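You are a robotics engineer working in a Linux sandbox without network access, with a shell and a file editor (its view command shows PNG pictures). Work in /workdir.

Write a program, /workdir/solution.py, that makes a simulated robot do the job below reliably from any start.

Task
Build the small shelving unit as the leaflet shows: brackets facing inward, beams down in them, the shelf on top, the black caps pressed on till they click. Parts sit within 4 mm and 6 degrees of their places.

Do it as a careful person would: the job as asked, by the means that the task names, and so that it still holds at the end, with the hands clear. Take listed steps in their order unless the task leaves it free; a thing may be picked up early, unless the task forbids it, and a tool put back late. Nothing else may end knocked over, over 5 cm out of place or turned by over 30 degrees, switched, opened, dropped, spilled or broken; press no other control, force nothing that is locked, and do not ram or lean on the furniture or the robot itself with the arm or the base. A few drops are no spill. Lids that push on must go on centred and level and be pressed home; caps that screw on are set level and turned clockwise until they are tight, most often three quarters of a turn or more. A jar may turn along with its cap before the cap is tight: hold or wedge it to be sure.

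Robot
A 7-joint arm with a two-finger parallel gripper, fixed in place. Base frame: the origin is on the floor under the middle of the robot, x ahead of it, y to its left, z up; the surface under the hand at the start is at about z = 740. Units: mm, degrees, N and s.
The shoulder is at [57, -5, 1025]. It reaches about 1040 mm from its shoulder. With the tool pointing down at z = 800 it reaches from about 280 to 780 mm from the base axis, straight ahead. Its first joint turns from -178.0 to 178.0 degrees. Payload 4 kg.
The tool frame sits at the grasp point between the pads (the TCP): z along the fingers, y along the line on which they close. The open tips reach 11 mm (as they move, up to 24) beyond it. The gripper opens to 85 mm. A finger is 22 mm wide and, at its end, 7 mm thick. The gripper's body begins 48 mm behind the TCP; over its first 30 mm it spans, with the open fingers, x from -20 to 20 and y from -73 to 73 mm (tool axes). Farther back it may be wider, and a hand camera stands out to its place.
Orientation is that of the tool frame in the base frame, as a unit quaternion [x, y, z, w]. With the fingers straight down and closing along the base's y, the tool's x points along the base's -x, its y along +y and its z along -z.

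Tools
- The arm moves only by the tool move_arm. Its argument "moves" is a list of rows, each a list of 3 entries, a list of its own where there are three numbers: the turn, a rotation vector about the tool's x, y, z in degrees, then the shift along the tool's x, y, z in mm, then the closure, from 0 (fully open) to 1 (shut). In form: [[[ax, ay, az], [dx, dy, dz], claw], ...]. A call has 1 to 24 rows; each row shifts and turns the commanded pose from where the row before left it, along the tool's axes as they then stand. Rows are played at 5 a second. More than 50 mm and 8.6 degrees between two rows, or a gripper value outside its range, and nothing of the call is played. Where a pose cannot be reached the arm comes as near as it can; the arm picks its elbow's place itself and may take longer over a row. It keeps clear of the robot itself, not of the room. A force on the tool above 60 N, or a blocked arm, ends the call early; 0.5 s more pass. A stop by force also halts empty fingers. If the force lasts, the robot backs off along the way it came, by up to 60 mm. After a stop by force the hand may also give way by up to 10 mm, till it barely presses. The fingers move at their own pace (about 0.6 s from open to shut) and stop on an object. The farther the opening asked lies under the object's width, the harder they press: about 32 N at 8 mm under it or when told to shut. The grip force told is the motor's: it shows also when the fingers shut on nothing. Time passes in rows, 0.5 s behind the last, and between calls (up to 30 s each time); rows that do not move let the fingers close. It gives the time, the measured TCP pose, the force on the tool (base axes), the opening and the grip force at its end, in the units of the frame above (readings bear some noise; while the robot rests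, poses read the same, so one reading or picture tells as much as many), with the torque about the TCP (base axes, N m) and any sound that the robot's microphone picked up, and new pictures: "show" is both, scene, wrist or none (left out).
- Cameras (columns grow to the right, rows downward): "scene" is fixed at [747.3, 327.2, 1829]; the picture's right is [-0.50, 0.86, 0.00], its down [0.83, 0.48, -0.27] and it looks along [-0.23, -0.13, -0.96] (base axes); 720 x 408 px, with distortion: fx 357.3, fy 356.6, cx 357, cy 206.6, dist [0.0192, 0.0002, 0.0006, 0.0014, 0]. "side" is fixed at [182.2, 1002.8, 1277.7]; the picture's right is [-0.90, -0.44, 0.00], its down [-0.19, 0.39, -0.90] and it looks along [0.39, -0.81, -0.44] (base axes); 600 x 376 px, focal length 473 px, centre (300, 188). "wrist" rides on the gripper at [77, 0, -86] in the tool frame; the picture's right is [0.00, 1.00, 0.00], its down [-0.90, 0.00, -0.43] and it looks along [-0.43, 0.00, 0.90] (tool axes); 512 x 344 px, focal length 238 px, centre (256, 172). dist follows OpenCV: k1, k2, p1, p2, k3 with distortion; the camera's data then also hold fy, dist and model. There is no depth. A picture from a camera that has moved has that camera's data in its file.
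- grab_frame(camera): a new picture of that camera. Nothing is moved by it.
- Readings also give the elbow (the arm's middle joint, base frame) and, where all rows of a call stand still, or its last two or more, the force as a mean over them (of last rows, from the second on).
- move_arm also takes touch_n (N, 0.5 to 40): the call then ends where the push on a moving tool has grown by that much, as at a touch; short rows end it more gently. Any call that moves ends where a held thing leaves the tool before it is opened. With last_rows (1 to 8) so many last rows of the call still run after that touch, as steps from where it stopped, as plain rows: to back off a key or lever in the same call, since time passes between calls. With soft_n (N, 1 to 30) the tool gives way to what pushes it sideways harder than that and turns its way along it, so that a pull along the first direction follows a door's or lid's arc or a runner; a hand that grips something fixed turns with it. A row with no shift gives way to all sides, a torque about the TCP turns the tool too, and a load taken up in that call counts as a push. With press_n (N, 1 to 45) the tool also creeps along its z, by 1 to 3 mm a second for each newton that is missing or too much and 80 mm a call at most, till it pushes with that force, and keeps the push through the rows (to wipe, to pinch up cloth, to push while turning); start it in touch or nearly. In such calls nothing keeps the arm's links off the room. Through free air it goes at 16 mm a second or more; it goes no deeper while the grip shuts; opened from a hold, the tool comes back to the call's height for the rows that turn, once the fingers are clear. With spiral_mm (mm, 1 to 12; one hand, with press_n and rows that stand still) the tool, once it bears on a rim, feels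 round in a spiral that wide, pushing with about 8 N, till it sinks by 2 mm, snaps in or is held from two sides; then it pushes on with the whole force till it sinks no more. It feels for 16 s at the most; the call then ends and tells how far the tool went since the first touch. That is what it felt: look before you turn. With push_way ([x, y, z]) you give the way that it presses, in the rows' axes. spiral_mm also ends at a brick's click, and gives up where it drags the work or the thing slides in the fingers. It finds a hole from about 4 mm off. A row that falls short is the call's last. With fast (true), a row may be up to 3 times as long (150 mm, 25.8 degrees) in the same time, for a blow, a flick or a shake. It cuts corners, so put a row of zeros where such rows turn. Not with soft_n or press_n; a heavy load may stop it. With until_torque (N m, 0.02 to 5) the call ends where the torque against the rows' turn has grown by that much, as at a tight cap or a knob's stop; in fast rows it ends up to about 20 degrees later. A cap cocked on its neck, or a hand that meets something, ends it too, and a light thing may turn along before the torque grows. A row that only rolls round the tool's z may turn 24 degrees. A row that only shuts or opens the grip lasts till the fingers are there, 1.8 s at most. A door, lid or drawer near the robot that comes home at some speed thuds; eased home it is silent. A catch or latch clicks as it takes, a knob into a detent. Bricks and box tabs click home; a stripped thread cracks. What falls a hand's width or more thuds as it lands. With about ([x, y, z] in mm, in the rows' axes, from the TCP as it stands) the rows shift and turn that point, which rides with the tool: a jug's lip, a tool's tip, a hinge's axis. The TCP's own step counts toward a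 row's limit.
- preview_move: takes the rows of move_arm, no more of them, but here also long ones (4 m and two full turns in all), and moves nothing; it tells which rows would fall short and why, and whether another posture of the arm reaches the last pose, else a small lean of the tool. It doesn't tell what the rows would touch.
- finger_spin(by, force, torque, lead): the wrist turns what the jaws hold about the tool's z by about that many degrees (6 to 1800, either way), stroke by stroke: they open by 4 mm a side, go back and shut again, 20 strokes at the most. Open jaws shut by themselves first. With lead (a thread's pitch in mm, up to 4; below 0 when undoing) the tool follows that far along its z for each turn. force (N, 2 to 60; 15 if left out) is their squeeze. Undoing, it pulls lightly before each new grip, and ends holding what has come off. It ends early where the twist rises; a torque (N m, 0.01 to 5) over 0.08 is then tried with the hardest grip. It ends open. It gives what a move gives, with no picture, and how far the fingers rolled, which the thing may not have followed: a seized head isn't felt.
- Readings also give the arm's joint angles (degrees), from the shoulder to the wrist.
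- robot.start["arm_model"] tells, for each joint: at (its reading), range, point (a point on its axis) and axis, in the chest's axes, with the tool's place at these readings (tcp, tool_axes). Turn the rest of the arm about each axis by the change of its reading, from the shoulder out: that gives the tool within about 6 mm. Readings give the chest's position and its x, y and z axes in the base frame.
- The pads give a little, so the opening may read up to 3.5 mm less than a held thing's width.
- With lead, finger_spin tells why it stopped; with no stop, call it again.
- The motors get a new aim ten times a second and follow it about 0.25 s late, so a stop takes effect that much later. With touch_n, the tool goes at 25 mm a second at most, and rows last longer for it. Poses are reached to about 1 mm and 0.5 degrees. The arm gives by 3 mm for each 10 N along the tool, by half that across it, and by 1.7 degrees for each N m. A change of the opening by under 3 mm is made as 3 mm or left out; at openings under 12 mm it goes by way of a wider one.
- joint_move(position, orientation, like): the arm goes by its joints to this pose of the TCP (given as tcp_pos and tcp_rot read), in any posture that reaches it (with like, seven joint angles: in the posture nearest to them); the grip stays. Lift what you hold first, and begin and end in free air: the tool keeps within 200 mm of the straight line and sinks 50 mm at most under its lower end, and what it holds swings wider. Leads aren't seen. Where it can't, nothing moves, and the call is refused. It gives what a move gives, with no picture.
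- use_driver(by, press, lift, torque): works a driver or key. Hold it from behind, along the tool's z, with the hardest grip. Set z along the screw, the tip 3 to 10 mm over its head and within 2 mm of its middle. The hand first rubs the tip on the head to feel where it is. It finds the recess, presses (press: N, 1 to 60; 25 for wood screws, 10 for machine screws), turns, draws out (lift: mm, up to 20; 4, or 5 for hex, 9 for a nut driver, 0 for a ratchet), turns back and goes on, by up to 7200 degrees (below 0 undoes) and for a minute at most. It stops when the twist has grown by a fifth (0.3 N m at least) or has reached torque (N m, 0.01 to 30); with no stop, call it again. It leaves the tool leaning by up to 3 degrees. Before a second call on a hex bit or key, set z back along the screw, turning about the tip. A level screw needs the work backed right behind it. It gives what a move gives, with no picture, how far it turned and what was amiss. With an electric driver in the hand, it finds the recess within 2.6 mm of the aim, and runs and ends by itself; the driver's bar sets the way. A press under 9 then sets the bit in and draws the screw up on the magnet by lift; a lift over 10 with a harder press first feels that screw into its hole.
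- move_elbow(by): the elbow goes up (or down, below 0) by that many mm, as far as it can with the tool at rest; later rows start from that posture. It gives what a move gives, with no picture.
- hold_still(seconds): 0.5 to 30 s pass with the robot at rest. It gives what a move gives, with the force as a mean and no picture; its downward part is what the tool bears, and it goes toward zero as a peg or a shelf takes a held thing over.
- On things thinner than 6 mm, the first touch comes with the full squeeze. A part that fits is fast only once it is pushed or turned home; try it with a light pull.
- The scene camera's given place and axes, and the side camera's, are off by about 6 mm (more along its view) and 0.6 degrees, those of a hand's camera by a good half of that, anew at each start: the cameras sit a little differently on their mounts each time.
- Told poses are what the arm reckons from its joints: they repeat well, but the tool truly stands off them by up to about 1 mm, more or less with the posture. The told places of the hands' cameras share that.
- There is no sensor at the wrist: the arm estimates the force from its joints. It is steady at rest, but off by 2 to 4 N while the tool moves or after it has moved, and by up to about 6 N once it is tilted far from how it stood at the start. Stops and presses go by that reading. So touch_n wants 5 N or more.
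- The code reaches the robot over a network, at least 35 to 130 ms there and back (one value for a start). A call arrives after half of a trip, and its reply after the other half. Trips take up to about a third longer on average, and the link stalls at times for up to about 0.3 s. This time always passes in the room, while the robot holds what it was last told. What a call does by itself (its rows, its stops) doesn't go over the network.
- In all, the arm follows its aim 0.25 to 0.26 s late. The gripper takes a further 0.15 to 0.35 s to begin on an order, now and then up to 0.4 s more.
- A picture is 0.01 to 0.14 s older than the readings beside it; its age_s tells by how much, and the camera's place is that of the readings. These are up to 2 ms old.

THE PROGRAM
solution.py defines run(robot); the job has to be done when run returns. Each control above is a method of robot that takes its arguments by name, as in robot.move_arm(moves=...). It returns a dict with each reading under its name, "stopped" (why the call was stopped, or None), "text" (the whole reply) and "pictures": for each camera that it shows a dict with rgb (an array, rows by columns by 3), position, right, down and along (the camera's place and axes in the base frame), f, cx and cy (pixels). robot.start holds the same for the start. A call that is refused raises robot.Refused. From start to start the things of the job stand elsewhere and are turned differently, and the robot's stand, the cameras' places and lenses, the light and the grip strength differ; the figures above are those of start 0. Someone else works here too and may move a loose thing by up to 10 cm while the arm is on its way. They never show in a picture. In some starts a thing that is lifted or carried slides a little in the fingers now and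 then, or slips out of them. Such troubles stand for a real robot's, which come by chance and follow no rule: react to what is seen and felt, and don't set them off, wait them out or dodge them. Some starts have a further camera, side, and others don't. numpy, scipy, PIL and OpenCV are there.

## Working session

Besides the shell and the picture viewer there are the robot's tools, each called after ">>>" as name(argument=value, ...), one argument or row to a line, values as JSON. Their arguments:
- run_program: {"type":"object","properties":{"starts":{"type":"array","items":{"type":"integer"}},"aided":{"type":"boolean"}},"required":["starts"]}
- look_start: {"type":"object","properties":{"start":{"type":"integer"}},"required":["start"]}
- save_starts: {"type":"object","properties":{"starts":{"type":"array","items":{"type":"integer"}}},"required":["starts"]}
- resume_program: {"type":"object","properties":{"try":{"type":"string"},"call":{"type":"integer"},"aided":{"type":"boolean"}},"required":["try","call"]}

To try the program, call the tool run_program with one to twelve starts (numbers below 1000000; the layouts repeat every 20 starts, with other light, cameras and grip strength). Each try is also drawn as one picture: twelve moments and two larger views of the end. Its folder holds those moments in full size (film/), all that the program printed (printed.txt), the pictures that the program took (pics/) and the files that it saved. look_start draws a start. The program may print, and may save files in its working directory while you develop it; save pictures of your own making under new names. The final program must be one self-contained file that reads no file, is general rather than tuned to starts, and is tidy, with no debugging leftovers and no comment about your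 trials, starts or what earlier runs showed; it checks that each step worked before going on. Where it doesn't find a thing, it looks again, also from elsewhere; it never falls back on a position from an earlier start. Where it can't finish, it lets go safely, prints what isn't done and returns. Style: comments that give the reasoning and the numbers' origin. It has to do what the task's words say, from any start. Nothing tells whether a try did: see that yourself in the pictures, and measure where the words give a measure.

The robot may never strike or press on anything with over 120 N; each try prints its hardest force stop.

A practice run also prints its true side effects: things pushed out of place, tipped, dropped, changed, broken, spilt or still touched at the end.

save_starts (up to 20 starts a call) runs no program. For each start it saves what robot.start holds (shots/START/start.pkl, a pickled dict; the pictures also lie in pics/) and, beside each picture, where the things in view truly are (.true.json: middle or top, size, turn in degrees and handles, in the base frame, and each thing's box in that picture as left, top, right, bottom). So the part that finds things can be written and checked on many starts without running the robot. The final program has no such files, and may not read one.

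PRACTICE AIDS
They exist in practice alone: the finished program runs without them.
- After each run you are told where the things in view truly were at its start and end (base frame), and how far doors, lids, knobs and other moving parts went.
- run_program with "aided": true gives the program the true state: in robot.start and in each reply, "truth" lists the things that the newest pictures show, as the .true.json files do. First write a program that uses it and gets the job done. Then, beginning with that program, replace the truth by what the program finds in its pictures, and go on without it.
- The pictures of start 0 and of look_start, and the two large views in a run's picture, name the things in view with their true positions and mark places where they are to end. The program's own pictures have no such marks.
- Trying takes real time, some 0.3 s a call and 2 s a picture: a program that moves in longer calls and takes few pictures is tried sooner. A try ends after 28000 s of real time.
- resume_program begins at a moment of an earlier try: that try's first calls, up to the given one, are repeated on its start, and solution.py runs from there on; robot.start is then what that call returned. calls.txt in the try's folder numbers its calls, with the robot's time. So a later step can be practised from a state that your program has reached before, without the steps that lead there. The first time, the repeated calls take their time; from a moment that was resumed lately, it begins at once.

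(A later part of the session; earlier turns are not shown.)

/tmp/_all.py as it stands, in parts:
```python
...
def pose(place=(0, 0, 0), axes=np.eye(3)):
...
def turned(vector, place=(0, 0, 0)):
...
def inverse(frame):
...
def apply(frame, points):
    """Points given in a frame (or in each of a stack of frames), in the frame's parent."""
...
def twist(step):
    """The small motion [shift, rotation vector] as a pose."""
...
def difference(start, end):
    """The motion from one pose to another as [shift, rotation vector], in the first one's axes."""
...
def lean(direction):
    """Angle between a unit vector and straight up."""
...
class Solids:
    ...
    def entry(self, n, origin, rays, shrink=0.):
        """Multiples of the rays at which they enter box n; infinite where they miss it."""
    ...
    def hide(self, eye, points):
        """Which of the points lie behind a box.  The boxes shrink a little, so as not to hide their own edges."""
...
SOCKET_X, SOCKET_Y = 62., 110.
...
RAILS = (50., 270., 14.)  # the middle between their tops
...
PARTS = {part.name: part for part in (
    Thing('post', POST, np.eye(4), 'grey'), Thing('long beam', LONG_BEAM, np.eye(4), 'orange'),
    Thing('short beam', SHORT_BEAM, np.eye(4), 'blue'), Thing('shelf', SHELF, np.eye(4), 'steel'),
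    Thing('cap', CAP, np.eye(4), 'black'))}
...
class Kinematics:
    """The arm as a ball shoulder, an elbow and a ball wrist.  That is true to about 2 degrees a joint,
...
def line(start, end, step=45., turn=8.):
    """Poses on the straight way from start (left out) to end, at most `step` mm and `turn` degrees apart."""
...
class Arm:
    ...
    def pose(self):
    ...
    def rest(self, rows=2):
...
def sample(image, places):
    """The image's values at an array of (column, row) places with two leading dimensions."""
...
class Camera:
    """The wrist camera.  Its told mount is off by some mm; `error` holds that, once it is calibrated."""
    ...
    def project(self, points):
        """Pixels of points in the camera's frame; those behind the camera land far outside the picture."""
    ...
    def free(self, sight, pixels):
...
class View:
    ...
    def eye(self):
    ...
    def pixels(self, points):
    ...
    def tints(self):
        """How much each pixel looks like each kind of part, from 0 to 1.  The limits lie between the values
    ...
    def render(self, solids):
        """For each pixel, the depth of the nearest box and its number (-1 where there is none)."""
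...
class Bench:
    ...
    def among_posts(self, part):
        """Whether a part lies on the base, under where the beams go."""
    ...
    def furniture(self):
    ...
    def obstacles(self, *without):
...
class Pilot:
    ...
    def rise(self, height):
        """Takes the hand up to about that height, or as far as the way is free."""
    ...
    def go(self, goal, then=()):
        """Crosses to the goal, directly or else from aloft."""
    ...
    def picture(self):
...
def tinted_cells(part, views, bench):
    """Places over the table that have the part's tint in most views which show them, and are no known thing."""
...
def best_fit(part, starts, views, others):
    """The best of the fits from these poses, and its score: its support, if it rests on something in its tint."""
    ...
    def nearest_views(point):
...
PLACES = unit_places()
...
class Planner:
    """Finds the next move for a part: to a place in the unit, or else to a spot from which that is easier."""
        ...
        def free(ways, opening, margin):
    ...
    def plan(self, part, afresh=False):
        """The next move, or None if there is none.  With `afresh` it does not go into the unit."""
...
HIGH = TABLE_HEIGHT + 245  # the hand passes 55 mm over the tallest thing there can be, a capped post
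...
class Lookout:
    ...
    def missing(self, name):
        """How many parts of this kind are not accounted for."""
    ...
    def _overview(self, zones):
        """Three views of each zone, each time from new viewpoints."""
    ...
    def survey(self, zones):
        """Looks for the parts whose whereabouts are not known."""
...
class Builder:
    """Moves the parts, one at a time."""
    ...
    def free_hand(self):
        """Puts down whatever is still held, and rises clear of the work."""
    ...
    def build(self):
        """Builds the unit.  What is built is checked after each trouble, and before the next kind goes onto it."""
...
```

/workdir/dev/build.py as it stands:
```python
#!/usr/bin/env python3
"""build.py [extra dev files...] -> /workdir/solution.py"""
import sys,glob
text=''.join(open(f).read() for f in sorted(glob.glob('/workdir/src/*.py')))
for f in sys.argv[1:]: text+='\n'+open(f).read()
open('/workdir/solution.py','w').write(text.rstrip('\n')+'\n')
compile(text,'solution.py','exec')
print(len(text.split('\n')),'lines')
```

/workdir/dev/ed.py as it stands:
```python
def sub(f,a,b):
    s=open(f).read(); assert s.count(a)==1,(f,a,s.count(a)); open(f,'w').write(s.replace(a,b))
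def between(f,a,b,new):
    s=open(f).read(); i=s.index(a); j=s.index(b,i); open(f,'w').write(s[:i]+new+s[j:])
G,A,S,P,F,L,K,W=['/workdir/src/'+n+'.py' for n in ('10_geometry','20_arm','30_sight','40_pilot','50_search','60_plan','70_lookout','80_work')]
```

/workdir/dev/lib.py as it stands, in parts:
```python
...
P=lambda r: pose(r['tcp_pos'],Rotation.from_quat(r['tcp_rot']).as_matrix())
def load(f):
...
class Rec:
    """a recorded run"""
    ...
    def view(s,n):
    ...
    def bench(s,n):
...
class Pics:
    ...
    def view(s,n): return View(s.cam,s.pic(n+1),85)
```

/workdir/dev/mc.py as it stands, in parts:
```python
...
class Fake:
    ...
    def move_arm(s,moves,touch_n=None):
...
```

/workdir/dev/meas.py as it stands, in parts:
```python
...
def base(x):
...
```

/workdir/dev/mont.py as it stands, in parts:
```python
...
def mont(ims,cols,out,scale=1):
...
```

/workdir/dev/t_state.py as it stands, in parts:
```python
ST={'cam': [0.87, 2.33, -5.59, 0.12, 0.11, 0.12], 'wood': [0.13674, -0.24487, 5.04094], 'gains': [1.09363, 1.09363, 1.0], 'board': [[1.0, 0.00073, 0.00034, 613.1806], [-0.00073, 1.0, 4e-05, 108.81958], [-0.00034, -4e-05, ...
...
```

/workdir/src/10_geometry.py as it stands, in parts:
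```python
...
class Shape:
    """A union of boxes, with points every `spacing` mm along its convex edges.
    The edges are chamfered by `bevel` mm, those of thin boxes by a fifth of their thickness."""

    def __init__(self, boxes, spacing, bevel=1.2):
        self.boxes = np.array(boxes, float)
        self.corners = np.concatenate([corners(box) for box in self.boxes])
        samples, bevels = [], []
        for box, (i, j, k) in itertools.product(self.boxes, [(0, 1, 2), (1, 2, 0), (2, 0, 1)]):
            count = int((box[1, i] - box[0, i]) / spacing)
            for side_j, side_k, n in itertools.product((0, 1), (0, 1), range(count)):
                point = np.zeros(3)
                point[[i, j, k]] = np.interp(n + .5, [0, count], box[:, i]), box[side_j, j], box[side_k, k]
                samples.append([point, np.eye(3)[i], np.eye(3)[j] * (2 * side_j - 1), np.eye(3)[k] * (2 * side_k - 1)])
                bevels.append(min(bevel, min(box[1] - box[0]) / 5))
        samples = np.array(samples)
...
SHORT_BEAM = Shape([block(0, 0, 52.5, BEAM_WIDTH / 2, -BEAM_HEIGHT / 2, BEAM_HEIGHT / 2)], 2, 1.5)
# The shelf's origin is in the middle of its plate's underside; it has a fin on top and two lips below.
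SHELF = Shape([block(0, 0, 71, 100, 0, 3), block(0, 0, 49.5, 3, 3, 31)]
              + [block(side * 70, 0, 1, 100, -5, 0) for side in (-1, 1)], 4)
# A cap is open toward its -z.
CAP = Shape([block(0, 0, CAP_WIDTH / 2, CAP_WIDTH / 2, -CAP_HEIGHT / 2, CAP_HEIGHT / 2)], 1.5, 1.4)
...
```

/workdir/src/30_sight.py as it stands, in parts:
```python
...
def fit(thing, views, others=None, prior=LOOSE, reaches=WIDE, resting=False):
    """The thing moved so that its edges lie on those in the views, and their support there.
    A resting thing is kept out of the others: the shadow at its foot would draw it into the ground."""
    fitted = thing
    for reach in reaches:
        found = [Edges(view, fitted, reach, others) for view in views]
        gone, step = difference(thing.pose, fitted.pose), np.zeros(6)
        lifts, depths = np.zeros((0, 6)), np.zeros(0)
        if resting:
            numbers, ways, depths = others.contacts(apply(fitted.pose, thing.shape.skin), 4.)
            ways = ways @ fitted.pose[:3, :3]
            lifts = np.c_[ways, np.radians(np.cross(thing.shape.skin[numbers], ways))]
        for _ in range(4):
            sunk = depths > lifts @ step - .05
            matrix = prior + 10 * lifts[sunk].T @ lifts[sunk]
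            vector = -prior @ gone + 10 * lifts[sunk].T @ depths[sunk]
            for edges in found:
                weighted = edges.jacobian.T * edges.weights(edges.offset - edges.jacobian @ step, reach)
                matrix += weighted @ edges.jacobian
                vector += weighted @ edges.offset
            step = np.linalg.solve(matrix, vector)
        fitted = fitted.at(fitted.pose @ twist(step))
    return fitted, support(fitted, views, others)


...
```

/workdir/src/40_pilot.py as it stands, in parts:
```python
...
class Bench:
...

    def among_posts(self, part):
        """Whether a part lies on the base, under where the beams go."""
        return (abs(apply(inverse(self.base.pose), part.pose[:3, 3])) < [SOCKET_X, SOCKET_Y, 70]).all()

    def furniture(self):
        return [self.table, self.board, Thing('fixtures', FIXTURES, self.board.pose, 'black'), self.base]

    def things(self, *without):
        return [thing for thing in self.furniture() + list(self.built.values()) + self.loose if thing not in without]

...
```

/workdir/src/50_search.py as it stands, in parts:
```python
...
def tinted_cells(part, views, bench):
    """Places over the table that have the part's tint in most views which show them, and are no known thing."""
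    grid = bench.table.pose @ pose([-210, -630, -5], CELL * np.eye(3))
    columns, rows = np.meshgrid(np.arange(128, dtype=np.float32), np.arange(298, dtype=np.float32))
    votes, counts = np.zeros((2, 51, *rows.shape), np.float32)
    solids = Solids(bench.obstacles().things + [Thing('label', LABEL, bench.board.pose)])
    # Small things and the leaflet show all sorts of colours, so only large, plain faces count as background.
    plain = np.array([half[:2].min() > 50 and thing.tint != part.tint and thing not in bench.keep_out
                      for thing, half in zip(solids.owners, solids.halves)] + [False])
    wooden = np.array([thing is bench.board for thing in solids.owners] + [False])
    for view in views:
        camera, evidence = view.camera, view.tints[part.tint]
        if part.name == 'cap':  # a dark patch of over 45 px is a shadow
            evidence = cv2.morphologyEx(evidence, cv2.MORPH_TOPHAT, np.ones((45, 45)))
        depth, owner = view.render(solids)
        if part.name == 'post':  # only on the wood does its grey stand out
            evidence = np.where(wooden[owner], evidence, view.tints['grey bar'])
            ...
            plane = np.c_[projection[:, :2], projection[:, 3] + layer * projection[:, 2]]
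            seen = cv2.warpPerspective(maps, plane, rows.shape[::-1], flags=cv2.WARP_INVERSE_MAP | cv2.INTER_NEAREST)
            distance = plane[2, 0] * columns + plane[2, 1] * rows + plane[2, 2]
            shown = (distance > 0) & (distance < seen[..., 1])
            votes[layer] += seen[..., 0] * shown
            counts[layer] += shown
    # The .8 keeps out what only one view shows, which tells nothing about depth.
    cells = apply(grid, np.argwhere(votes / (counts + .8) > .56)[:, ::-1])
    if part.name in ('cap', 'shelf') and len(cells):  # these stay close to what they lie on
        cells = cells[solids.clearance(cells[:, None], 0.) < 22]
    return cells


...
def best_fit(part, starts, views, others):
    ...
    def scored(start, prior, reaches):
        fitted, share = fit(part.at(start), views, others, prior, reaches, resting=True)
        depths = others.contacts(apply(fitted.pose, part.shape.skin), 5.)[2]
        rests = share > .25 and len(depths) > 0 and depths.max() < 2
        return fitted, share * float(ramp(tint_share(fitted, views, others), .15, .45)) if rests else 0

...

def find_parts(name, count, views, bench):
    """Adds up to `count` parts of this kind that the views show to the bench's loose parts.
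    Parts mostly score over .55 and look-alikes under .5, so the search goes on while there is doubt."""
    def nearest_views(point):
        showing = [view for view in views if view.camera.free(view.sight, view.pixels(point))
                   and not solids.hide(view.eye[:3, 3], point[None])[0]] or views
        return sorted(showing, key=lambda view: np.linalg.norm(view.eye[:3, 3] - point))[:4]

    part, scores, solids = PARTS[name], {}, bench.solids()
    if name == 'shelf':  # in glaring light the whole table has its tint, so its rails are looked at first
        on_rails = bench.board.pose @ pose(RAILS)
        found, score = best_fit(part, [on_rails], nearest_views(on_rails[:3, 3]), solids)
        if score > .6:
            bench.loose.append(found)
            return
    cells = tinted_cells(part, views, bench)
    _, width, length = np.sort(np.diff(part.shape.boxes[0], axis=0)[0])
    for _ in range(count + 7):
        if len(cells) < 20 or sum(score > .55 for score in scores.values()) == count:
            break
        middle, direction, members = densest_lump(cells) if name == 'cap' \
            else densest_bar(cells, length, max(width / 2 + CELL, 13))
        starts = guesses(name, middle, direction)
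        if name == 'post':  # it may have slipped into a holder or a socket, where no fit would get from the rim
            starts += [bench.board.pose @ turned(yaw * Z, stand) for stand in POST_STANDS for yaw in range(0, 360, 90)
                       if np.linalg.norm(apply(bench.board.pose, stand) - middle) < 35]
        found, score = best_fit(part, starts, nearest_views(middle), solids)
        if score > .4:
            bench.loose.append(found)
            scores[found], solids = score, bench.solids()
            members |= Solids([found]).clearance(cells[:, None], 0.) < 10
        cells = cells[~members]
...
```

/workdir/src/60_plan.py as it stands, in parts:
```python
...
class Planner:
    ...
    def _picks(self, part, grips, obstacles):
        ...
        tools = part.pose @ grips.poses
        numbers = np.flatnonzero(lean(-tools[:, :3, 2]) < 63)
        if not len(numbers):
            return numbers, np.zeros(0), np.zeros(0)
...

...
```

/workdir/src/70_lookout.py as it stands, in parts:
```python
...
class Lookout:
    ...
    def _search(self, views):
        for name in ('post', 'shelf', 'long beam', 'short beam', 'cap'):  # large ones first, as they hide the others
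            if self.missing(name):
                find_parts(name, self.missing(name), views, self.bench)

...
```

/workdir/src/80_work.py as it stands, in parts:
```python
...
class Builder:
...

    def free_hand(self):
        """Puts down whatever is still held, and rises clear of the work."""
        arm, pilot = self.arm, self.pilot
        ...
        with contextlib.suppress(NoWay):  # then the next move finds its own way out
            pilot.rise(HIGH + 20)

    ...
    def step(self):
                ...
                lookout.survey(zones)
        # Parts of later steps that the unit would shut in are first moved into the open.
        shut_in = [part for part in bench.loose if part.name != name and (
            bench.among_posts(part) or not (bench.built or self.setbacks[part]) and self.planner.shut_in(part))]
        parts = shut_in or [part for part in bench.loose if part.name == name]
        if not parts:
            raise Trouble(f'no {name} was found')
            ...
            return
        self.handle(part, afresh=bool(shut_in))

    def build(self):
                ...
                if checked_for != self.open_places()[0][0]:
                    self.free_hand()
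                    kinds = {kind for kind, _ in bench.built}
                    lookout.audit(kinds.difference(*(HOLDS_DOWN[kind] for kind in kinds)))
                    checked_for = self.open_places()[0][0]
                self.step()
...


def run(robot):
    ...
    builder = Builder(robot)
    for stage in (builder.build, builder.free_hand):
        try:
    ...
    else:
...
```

View /workdir/runs/032_start538/film.png

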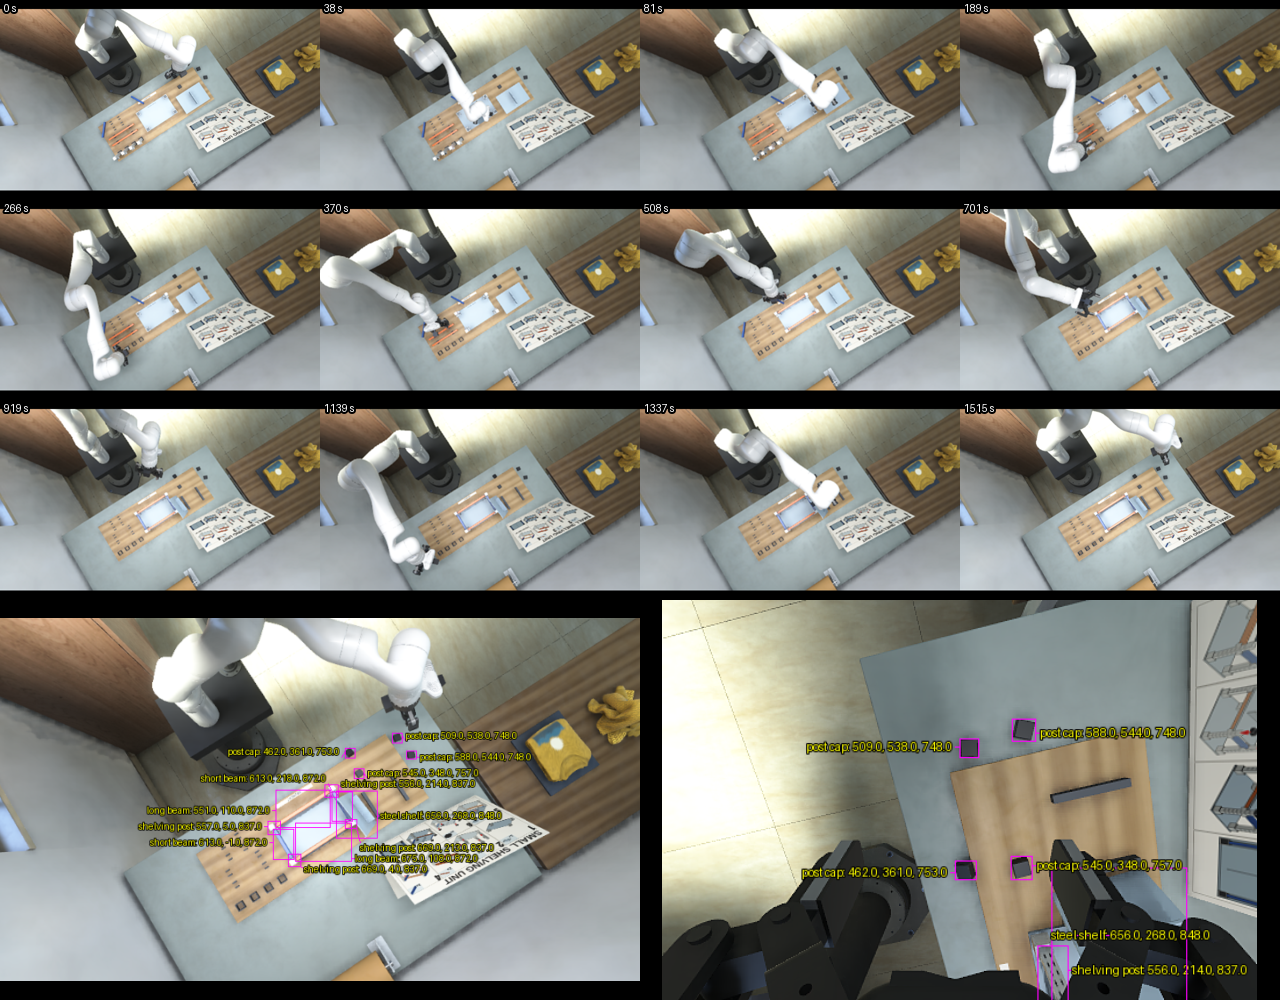

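```bash
cd /workdir/dev; cat > t_shelf.py <<'E'
ROW=2; RECOVER=False
_b=Builder.build
def _build(s):
    B=s.bench.base.pose; h=s.pilot.held; now=s.arm.aim@h.pose; arm=s.arm
    T=pose(apply(B,[50,270,195]),now[:3,:3])@inverse(h.pose); E=pose(apply(B,[0,0,195]),now[:3,:3])@inverse(h.pose)
    s.pilot.go(T); path=[T]+line(T,E,23 if ROW%1 else 46); k=ROW*(2 if ROW%1 else 1)
    rows=[[d[3:].tolist(),d[:3].tolist(),1. if n<k else .8] for n,d in enumerate(difference(a,b) for a,b in zip(path,path[1:]))]
    rows+=[[[0,0,0],[0,0,0],.8]]*3
    arm.reading=arm.robot.move_arm(moves=rows); arm.aim=arm.pose; arm.closure=.8; arm.rest(5)
    s.pilot.held=None
    s.open_places=lambda:[p for p in PLACES if p not in s.bench.built and p[0]!='cap']
    if RECOVER: return _b(s)
    s.free_hand(); s.lookout._overview(s.lookout.NEAR); s.pilot.picture()
Builder.build=_build
PATIENCE=4
E
cat > /tmp/sh.sh <<'E'
cd /workdir; sed -i "s/^ROW=.*/ROW=$1; RECOVER=${2:-False}/" dev/t_shelf.py; python3 dev/build.py dev/t_state.py dev/t_shelf.py dev/rec.py
E
bash /tmp/sh.sh 1
```

```text
2218 lines
```

>>> resume_program(
  try="030_start538",
  call=382,
  aided=true,
)

```text
start 538: the program ran to its end; ended at 733 s after 35 calls; force stops 0; side effects: none; picture: runs/033_start538/film.png
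truly, at the start (base frame, mm): shelving post middle [714.0, -86.0, 829.0], turned -90.0 degrees; shelving post middle [714.0, -142.0, 829.0], turned -90.0 degrees; shelving post middle [714.0, -198.0, 829.0], turned -90.0 degrees; shelving post middle [714.0, -254.0, 829.0], turned -90.0 degrees; long beam middle [638.0, -165.0, 760.0], turned -90.0 degrees; long beam middle [591.0, -165.0, 760.0], turned -90.0 degrees; short beam middle [512.0, -260.0, 760.0], turned 141.0 degrees; short beam middle [464.0, 45.0, 759.0], turned 28.0 degrees; steel shelf middle [663.0, 380.0, 776.0], turned -90.0 degrees; post cap middle [588.0, 544.0, 748.0], turned -114.0 degrees; post cap middle [509.0, 538.0, 748.0], turned -10.0 degrees; post cap middle [545.0, 348.0, 757.0], turned 92.0 degrees; post cap middle [462.0, 361.0, 753.0], turned -88.0 degrees; shelving base middle [613.0, 110.0, 766.0], turned -90.0 degrees; shelving kit board middle [613.0, 110.0, 751.0], turned -90.0 degrees
truly, at the end (base frame, mm): shelving post middle [670.0, 212.0, 837.0], turned -180.0 degrees; shelving post middle [556.0, 214.0, 837.0], turned -90.0 degrees; shelving post middle [669.0, 4.0, 837.0], turned 90.0 degrees; shelving post middle [557.0, 5.0, 837.0], turned 0.0 degrees; long beam middle [675.0, 107.0, 872.0], turned -90.0 degrees; long beam middle [551.0, 109.0, 872.0], turned -90.0 degrees; short beam middle [613.0, -1.0, 872.0], turned 179.0 degrees; short beam middle [613.0, 218.0, 872.0], turned -1.0 degrees; steel shelf middle [649.0, 300.0, 835.0], turned -83.0 degrees; post cap middle [588.0, 544.0, 748.0], turned -114.0 degrees; post cap middle [509.0, 538.0, 748.0], turned -10.0 degrees; post cap middle [545.0, 348.0, 757.0], turned 92.0 degrees; post cap middle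 [462.0, 361.0, 753.0], turned -88.0 degrees; shelving leaflet middle [909.0, 437.0, 873.0], turned -95.0 degrees; shelving base middle [613.0, 110.0, 766.0], turned -90.0 degrees; shelving kit board middle [613.0, 110.0, 751.0], turned -90.0 degrees
Not done: 1 x shelf
```

```bash
bash /tmp/sh.sh 3
```

```text
2218 lines
```

>>> resume_program(
  try="030_start538",
  call=382,
  aided=true,
)

```text
start 538: the program ran to its end; ended at 730 s after 35 calls; force stops 0; side effects: none; picture: runs/034_start538/film.png
truly, at the start (base frame, mm): shelving post middle [714.0, -86.0, 829.0], turned -90.0 degrees; shelving post middle [714.0, -142.0, 829.0], turned -90.0 degrees; shelving post middle [714.0, -198.0, 829.0], turned -90.0 degrees; shelving post middle [714.0, -254.0, 829.0], turned -90.0 degrees; long beam middle [638.0, -165.0, 760.0], turned -90.0 degrees; long beam middle [591.0, -165.0, 760.0], turned -90.0 degrees; short beam middle [512.0, -260.0, 760.0], turned 141.0 degrees; short beam middle [464.0, 45.0, 759.0], turned 28.0 degrees; steel shelf middle [663.0, 380.0, 776.0], turned -90.0 degrees; post cap middle [588.0, 544.0, 748.0], turned -114.0 degrees; post cap middle [509.0, 538.0, 748.0], turned -10.0 degrees; post cap middle [545.0, 348.0, 757.0], turned 92.0 degrees; post cap middle [462.0, 361.0, 753.0], turned -88.0 degrees; shelving base middle [613.0, 110.0, 766.0], turned -90.0 degrees; shelving kit board middle [613.0, 110.0, 751.0], turned -90.0 degrees
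truly, at the end (base frame, mm): shelving post middle [671.0, 214.0, 837.0], turned -180.0 degrees; shelving post middle [556.0, 215.0, 837.0], turned -90.0 degrees; shelving post middle [669.0, 5.0, 837.0], turned 90.0 degrees; shelving post middle [556.0, 5.0, 837.0], turned 0.0 degrees; long beam middle [676.0, 109.0, 872.0], turned -91.0 degrees; long beam middle [550.0, 110.0, 872.0], turned -90.0 degrees; short beam middle [613.0, 0.0, 872.0], turned 180.0 degrees; short beam middle [613.0, 219.0, 872.0], turned -1.0 degrees; steel shelf middle [625.0, 180.0, 910.0], turned -92.0 degrees; post cap middle [588.0, 544.0, 748.0], turned -114.0 degrees; post cap middle [509.0, 538.0, 748.0], turned -10.0 degrees; post cap middle [545.0, 348.0, 757.0], turned 92.0 degrees; post cap middle [462.0, 361.0, 753.0], turned -88.0 degrees; shelving leaflet middle [909.0, 437.0, 873.0], turned -95.0 degrees; shelving base middle [613.0, 110.0, 766.0], turned -90.0 degrees; shelving kit board middle [613.0, 110.0, 751.0], turned -90.0 degrees
Not done: 1 x shelf
```

```bash
cd /workdir/dev; cat > s1.py <<'E'
from lib import *
exec(open('t_state.py').readline())
def rec2(run):
    d=glob.glob(f'/workdir/runs/{run}*')[0]; R=Rec.__new__(Rec); D=pickle.load(open(d+'/data.pkl','rb')); R.E=D['views']; R._v={}
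    st=pickle.load(open('/workdir/shots/538/start.pkl' if os.path.exists('/workdir/shots/538') else '/workdir/shots/0/start.pkl','rb'))
    R0=pickle.load(open(glob.glob('/workdir/runs/030_start538')[0]+'/data.pkl','rb'))['start']
    R.start=R0; R.cam=Camera(R0['pictures']['wrist'],P(R0)); R.cam.error=twist(np.array(ST['cam'])); R.cam.wood,R.cam.gains=np.float32(ST['wood']),np.float32(ST['gains']); return R
if __name__=='__main__':
    ims=[]
    for run,ns in (('032',(12,13,14)),('033',(6,7,8)),('034',(4,5,7))):
        R=rec2(run); print([t for e in R.E for t in e['truth'] if t['name']=='steel shelf'][-1])
        for n in ns:
            v=R.view(n); im=v.rgb[...,::-1].copy(); t=v.tints['steel']; im2=cv2.cvtColor((t*255).astype('u1'),cv2.COLOR_GRAY2BGR)
            ims.append(np.hstack([cv2.resize(im,None,fx=.75,fy=.75,interpolation=cv2.INTER_AREA),cv2.resize(im2,None,fx=.25,fy=.75,interpolation=cv2.INTER_AREA)]))
    mont(ims,3,'/workdir/v/a.png')
E
python3 s1.py
```

```text
{'name': 'steel shelf', 'centre': [656.0, 268.0, 848.0], 'size': [200.0, 142.0, 36.0], 'yaw': -86.0, 'tilt': 66, 'foot_top_z': [749.0, 946.0]}
{'name': 'steel shelf', 'centre': [649.0, 300.0, 835.0], 'size': [200.0, 142.0, 36.0], 'yaw': -83.0, 'tilt': 48, 'foot_top_z': [749.0, 922.0]}
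{'name': 'steel shelf', 'centre': [625.0, 180.0, 910.0], 'size': [200.0, 142.0, 36.0], 'yaw': -92.0, 'tilt': 21, 'foot_top_z': [850.0, 971.0]}
```

View /workdir/v/a.png

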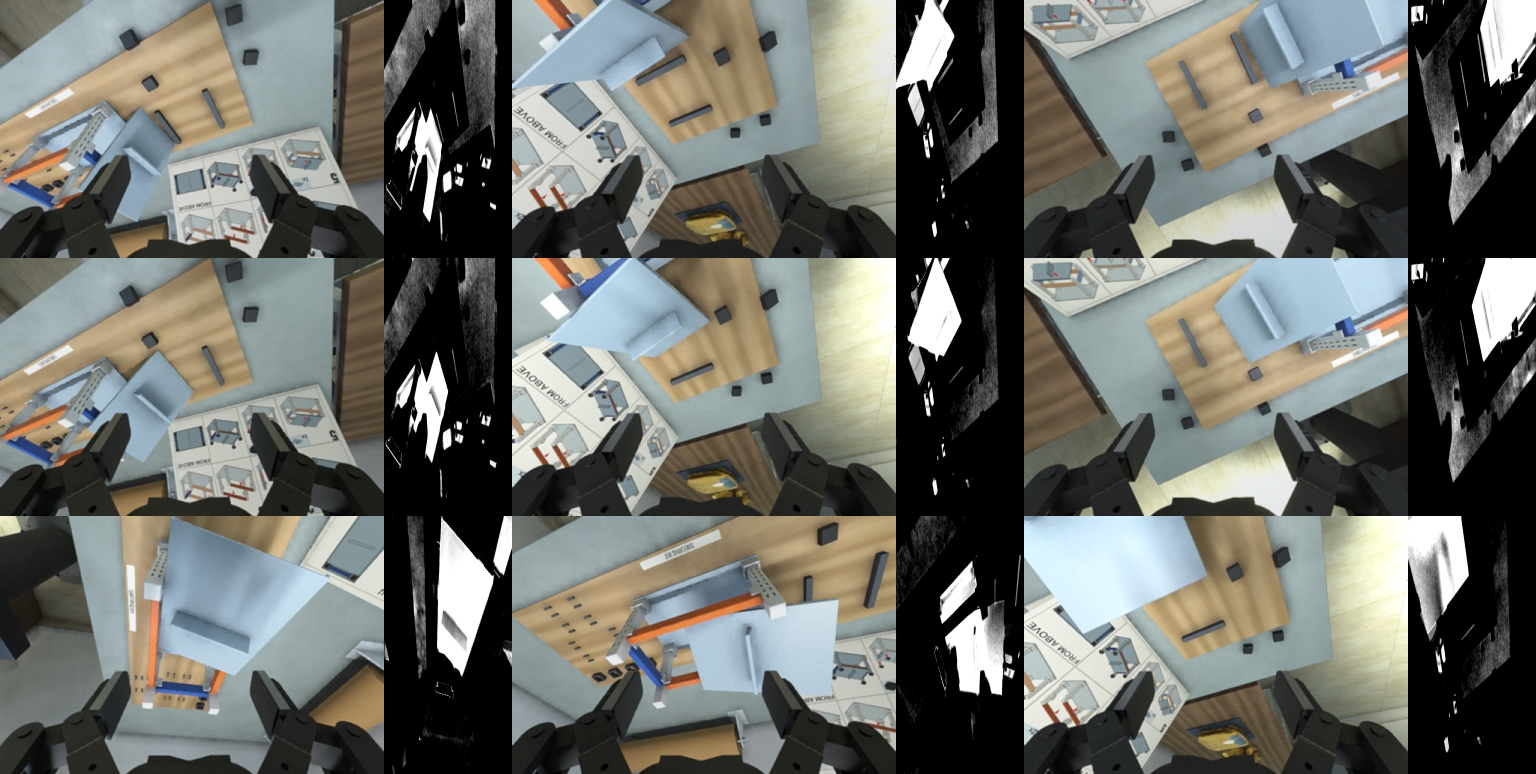

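```bash
cd /workdir/dev; python3 - <<'E'
from ed import *
between(F,"def find_parts(name, count, views, bench):","    cells = tinted_cells(part, views, bench)",'''def nearest_views(point, views, solids):
    """The four nearest of the views that show a point."""
    showing = [view for view in views if view.camera.free(view.sight, view.pixels(point))
               and not solids.hide(view.eye[:3, 3], point[None])[0]] or views
    return sorted(showing, key=lambda view: np.linalg.norm(view.eye[:3, 3] - point))[:4]


def plate_poses(views, bench):
    """Yields poses in which the shelf's plate covers much of its tint in the views, and little else.
    A fallen shelf may lean any way, so they are sought by chance: the best of many are varied, by less and less."""
    solids, evidence = bench.obstacles(), []
    slim = np.array([half[:2].min() < 50 for half in solids.halves] + [False])  # these may be in front of it
    for view in views:
        tint, owner = view.tints['steel'], view.render(solids)[1]
        usual = ndimage.mean(tint, owner + 1, np.arange(owner.max() + 2))[owner + 1]  # there, the tint tells less
        evidence.append(np.float32(np.maximum(tint * (2 - usual) - 1, slim[owner] - 1) * view.sight))
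    grid = np.array([(x, y, 0) for x in np.linspace(-64, 64, 9) for y in np.linspace(-92, 92, 11)])

    def covered(places, axes):
        points, total = places[:, None] + grid @ np.swapaxes(axes, 1, 2), 0
        for view, values in zip(views, evidence):
            local = apply(inverse(view.eye), points)
            areas = abs(((view.eye[:3, 3] - places) * axes[..., 2]).sum(1))[:, None] / np.maximum(local[..., 2], 150) ** 3
            total += (sample(values, view.camera.project(local)) * areas).sum(1)
        return total

    for chance in map(np.random.default_rng, range(4)):
        places = apply(bench.board.pose, chance.uniform([-200, -500, 0], [300, 500, 180], (6000, 3)))
        axes = Rotation.from_quat(chance.normal(size=(6000, 4)) * [.5, .5, 1, 1]).as_matrix()
        for spread in np.geomspace(30, 1, 24):
            best = np.repeat(np.argsort(-covered(places, axes))[:40], 20)
            noise = chance.normal(size=(800, 6)) * spread * chance.uniform(size=(800, 1)) * (np.arange(800) % 20 > 0)[:, None]
            places, axes = places[best] + noise[:, :3], Rotation.from_rotvec(noise[:, 3:], True).as_matrix() @ axes[best]
        yield pose(places[0], axes[0])


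def find_shelf(views, bench):
    """Adds the shelf to the bench's loose parts, if the views show it.  Its rails are looked at first."""
    solids = bench.solids()
    for at in itertools.chain([bench.board.pose @ pose(RAILS)], plate_poses(views, bench)):
        starts = [at @ turned(flip * Y) @ turned(yaw * Z) for flip in (0, 180) for yaw in (0, 90)]
        found, score = best_fit(PARTS['shelf'], starts, nearest_views(at[:3, 3], views, solids), solids)
        if score > .5:
            bench.loose.append(found)
            break


def find_parts(name, count, views, bench):
    """Adds up to `count` parts of this kind that the views show to the bench's loose parts.
    Parts mostly score over .55 and look-alikes under .5, so the search goes on while there is doubt."""
    if name == 'shelf':
        return find_shelf(views, bench)
    part, scores, solids = PARTS[name], {}, bench.solids()
''')
sub(F,"nearest_views(middle), solids)","nearest_views(middle, views, solids), solids)")
E
cat > s2.py <<'E'
from s1 import *
def show(tag,V,b,tr):
    t=time.time(); S=b.solids()
    for at in plate_poses(V,b):
        starts=[at@turned(f*Y)@turned(y*Z) for f in (0,180) for y in (0,90)]
        f,s=best_fit(PARTS['shelf'],starts,nearest_views(at[:3,3],V,S),S)
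        print(tag,'coarse',(at[:3,3]-tr['centre']).round(),'lean %.0f'%lean(at[:3,2]),'| %.2f'%s,(apply(f.pose,13*Z)-tr['centre']).round(1),'lean %.0f/%d'%(lean(f.pose[:3,2]),tr['tilt']),'%.1fs'%(time.time()-t),flush=True)
for run,ns in (('032',range(6,15)),('033',range(9)),('034',range(9))):
    R=rec2(run); tr=[t for e in R.E for t in e['truth'] if t['name']=='steel shelf'][-1]
    show(run,[R.view(n) for n in ns],R.bench(ns[-1]),tr)
E
python3 s2.py 2>&1 | tail -20
```

```text
scipy/ndimage/_measurements.py:810: RuntimeWarning: invalid value encountered in divide
  return sum / np.asanyarray(count).astype(np.float64)
032 coarse [ -1. -15.   2.] lean 113 | 0.62 [-0.1 -1.6  0.6] lean 67/66 3.0s
032 coarse [  3. -15.  -9.] lean 63 | 0.62 [-0.1 -1.6  0.6] lean 67/66 4.9s
032 coarse [ -1. -15.   2.] lean 67 | 0.62 [-0.1 -1.6  0.6] lean 67/66 6.8s
032 coarse [ -1. -14.   2.] lean 66 | 0.62 [-0.1 -1.6  0.6] lean 67/66 8.6s
033 coarse [  2. -14.  -2.] lean 48 | 0.40 [-0.   0.   2.6] lean 50/48 3.3s
033 coarse [  2. -14.  -1.] lean 48 | 0.40 [-0.   0.1  2.6] lean 50/48 5.7s
033 coarse [ -3. -14.   1.] lean 48 | 0.40 [ 0.1 -0.   2.5] lean 50/48 8.2s
033 coarse [ -3. -14.   1.] lean 48 | 0.40 [ 0.1 -0.   2.5] lean 50/48 10.7s
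034 coarse [ 1.  6. -5.] lean 19 | 0.64 [ 0.7 -1.1  1.2] lean 21/21 3.1s
034 coarse [ 1.  6. -5.] lean 19 | 0.64 [ 0.7 -1.1  1.2] lean 21/21 4.9s
034 coarse [ 1.  6. -5.] lean 19 | 0.64 [ 0.7 -1.1  1.2] lean 21/21 6.8s
034 coarse [ 1.  6. -4.] lean 20 | 0.64 [ 0.7 -1.1  1.2] lean 21/21 8.7s
```

```bash
cd /workdir/dev; python3 - <<'E'
from ed import *
between(F,"def plate_poses(views, bench):","def find_parts(name, count, views, bench):",'''def plate_poses(views, bench):
    """Yields poses in which the shelf's plate covers much of its tint in the views, and little else.
    A fallen shelf may lean any way, so they are sought by chance: the best of many are varied, by less and less."""
    solids, evidence = bench.obstacles(), []
    slim = np.array([False] + [half[:2].min() < 50 for half in solids.halves])  # these may be in front of it
    for view in views:
        tint, owner = view.tints['steel'], view.render(solids)[1] + 1
        # The tint tells little before a background that mostly has it too, as the table does in glaring light.
        usual = np.bincount(owner.flat, tint.flat)[owner] / np.bincount(owner.flat)[owner]
        evidence.append(np.float32(np.maximum(tint * (2 - usual) - 1, slim[owner] - 1) * view.sight))
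    grid = np.array([(x, y, 0) for x in np.linspace(-64, 64, 9) for y in np.linspace(-92, 92, 11)])

    def covered(view, values, places, axes):
        """The sum of a view's values over the plate at each pose, by the area that it takes up in the picture."""
        local = apply(inverse(view.eye), places[:, None] + grid @ np.swapaxes(axes, 1, 2))
        heights = abs(((view.eye[:3, 3] - places) * axes[..., 2]).sum(1))
        return heights * (sample(values, view.camera.project(local)) / np.maximum(local[..., 2], 150) ** 3).sum(1)

    for chance in map(np.random.default_rng, range(4)):
        places = apply(bench.board.pose, chance.uniform([-200, -500, 0], [300, 500, 180], (6000, 3)))
        axes = Rotation.from_quat(chance.normal(size=(6000, 4)) * [.5, .5, 1, 1]).as_matrix()
        for spread in np.geomspace(30, 1, 24):  # mm and degrees
            scores = sum(covered(view, values, places, axes) for view, values in zip(views, evidence))
            best = np.tile(np.argsort(-scores)[:40], 20)
            noise = chance.normal(size=(800, 6)) * np.repeat(np.linspace(0, spread, 20), 40)[:, None]
            places, axes = places[best] + noise[:, :3], Rotation.from_rotvec(noise[:, 3:], True).as_matrix() @ axes[best]
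        yield pose(places[0], axes[0])


def find_shelf(views, bench):
    """Adds the shelf to the bench's loose parts, if the views show it.  Its rails are looked at first."""
    solids, fits = bench.solids(), []
    for at in itertools.chain([bench.board.pose @ pose(RAILS)], plate_poses(views, bench)):
        starts = [at @ turned(flip * Y) @ turned(yaw * Z) for flip in (0, 180) for yaw in (0, 90)]
        fits.append(best_fit(PARTS['shelf'], starts, nearest_views(at[:3, 3], views, solids), solids))
        if fits[-1][1] > .6:
            break
    found, score = max(fits, key=lambda entry: entry[1])
    if score > .4:
        bench.loose.append(found)


''')
sub(F,"""    if name == 'shelf':
        return find_shelf(views, bench)
""","")
sub(K,"""        for name in ('post', 'shelf', 'long beam', 'short beam', 'cap'):  # large ones first, as they hide the others
            if self.missing(name):
""","""        if self.missing('shelf'):  # large parts come first, as they hide the others
            find_shelf(views, self.bench)
        for name in ('post', 'long beam', 'short beam', 'cap'):
            if self.missing(name):
""")
sub(F,"""    plain = np.array([half[:2].min() > 50 and thing.tint != part.tint and thing not in bench.keep_out
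""","""    plain = np.array([half[:2].min() > 50 and thing not in bench.keep_out
""")
sub(F,"    if part.name in ('cap', 'shelf') and len(cells):  # these stay close to what they lie on","    if part.name == 'cap' and len(cells):  # it stays close to what it lies on")
sub(F,"len(depths) > 0 and depths.max() < 2","len(depths) > 0 and depths.max() < 2 + part.shape.give")
sub(S,"            ways = ways @ fitted.pose[:3, :3]\n","            ways, depths = ways @ fitted.pose[:3, :3], depths - thing.shape.give\n")
sub(G,'''    The edges are chamfered by `bevel` mm, those of thin boxes by a fifth of their thickness."""

    def __init__(self, boxes, spacing, bevel=1.2):
        self.boxes = np.array(boxes, float)
''','''    The edges are chamfered by `bevel` mm, those of thin boxes by a fifth of their thickness.
    What a thing of this shape leans on may `give` by that many mm."""

    def __init__(self, boxes, spacing, bevel=1.2, give=0.):
        self.boxes, self.give = np.array(boxes, float), give
''')
sub(G,"""# The shelf's origin is in the middle of its plate's underside; it has a fin on top and two lips below.
""","""# The shelf's origin is in the middle of its plate's underside; it has a fin on top and two lips below.
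# It is heavy enough to sway the posts in their sockets.
""")
sub(G,"for side in (-1, 1)], 4)\n# A cap","for side in (-1, 1)], 4, give=4.)\n# A cap")
sub(L,"""        numbers = np.flatnonzero(lean(-tools[:, :3, 2]) < 63)
""","""        # Only a leaning shelf is high enough off the ground for a nearly level hand.
        numbers = np.flatnonzero(lean(-tools[:, :3, 2]) < (88 if part.name == 'shelf' else 63))
""")
between(P,"    def among_posts(self, part):","    def furniture(self):",'''    def among_posts(self, part):
        """Whether a part lies on the base, under where the beams go."""
        return (abs(apply(inverse(self.base.pose), part.pose[:3, 3])) < [SOCKET_X, SOCKET_Y, 70]).all()

    def fallen_shelf(self, part):
        """Whether this is a shelf that leans on the unit or lies on it; on its rails it is 14 mm up."""
        return part.name == 'shelf' and part.pose[2, 3] > self.base.pose[2, 3] + 35

''')
sub(W,"""        # Parts of later steps that the unit would shut in are first moved into the open.
        shut_in = [part for part in bench.loose if part.name != name and (
            bench.among_posts(part) or not (bench.built or self.setbacks[part]) and self.planner.shut_in(part))]
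        parts = shut_in or [part for part in bench.loose if part.name == name]
""","""        # Parts of later steps that are in the way, or that the unit would shut in, are first moved into the open.
        to_move = [part for part in bench.loose if part.name != name and (
            bench.among_posts(part) or bench.fallen_shelf(part)
            or not (bench.built or self.setbacks[part]) and self.planner.shut_in(part))]
        parts = to_move or [part for part in bench.loose if part.name == name]
""")
sub(W,"afresh=bool(shut_in))","afresh=bool(to_move))")
sub(W,"""                    self.free_hand()
                    kinds =""","""                    self.free_hand()
                    if lookout.missing('shelf'):  # wherever it has fallen, it hides much
                        lookout.survey(lookout.NEAR)
                    kinds =""")
sub(W,'''    def free_hand(self):
        """Puts down whatever is still held, and rises clear of the work."""''','''    def free_hand(self, height=HIGH + 20):
        """Puts down whatever is still held, and rises clear of the work."""''')
sub(W,"pilot.rise(HIGH + 20)","pilot.rise(height)")
sub(W,"for stage in (builder.build, builder.free_hand):","for stage in (builder.build, lambda: builder.free_hand(HIGH + 120)):")
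E
awk 'length>120' ../src/*; python3 s2.py 2>&1 | tail -12; cat > s3.py <<'E'
from s1 import *
for run,ns in (('032',range(6,15)),('033',range(9)),('034',range(9))):
    R=rec2(run); b=R.bench(ns[-1]); V=[R.view(n) for n in ns]; find_shelf(V,b); part=b.loose[-1]
    t=time.time(); m=Planner(b,Kinematics(R.start)).plan(part)
    print(run,part.name,m and (m.place,m.cost,m.release,lean(-(part.pose@m.grip)[:3,2]),lean(-(m.target@m.grip)[:3,2])),time.time()-t)
E
python3 s3.py
```

```text
            places, axes = places[best] + noise[:, :3], Rotation.from_rotvec(noise[:, 3:], True).as_matrix() @ axes[best]
032 coarse [  6. -14. -11.] lean 63 | 0.63 [-0.  -1.7  0.3] lean 67/66 3.0s
032 coarse [ 26. -21.  -2.] lean 51 | 0.00 [ 31.6 -11.2  -8. ] lean 50/66 5.1s
032 coarse [ -1. -15.   2.] lean 66 | 0.63 [-0.  -1.7  0.4] lean 67/66 7.2s
032 coarse [ -1. -14.   2.] lean 67 | 0.63 [-0.  -1.7  0.4] lean 67/66 9.3s
033 coarse [  2. -14.  -3.] lean 48 | 0.62 [ 0.3 -2.2  0.5] lean 48/48 2.8s
033 coarse [  2. -14.  -2.] lean 48 | 0.62 [ 0.3 -2.2  0.5] lean 48/48 5.1s
033 coarse [  2. -14.  -2.] lean 48 | 0.62 [ 0.3 -2.2  0.5] lean 48/48 7.5s
033 coarse [  2. -14.  -2.] lean 48 | 0.62 [ 0.3 -2.2  0.5] lean 48/48 9.3s
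034 coarse [ 1.  6. -5.] lean 19 | 0.67 [ 0.2 -1.1  1.1] lean 21/21 2.9s
034 coarse [ 6.  6. -8.] lean 23 | 0.67 [ 0.2 -1.1  1.1] lean 21/21 4.6s
034 coarse [ 2.  7. -7.] lean 23 | 0.67 [ 0.2 -1.1  1.1] lean 21/21 6.3s
034 coarse [ 1.  6. -5.] lean 19 | 0.67 [ 0.2 -1.1  1.1] lean 21/21 8.3s
032 shelf (('shelf', 0), np.float64(4.535941548410532), np.float64(28.0), np.float64(69.99604256413365), np.float64(29.98051369518349)) 0.06289410591125488
033 shelf (('shelf', 0), np.float64(3.2232608825071054), np.float64(28.0), np.float64(50.15099528633105), np.float64(14.980507059463466)) 0.03220081329345703
034 shelf (('shelf', 0), np.float64(1.4211792640831773), np.float64(28.0), np.float64(21.28797438742933), np.float64(0.0)) 0.058733463287353516
```

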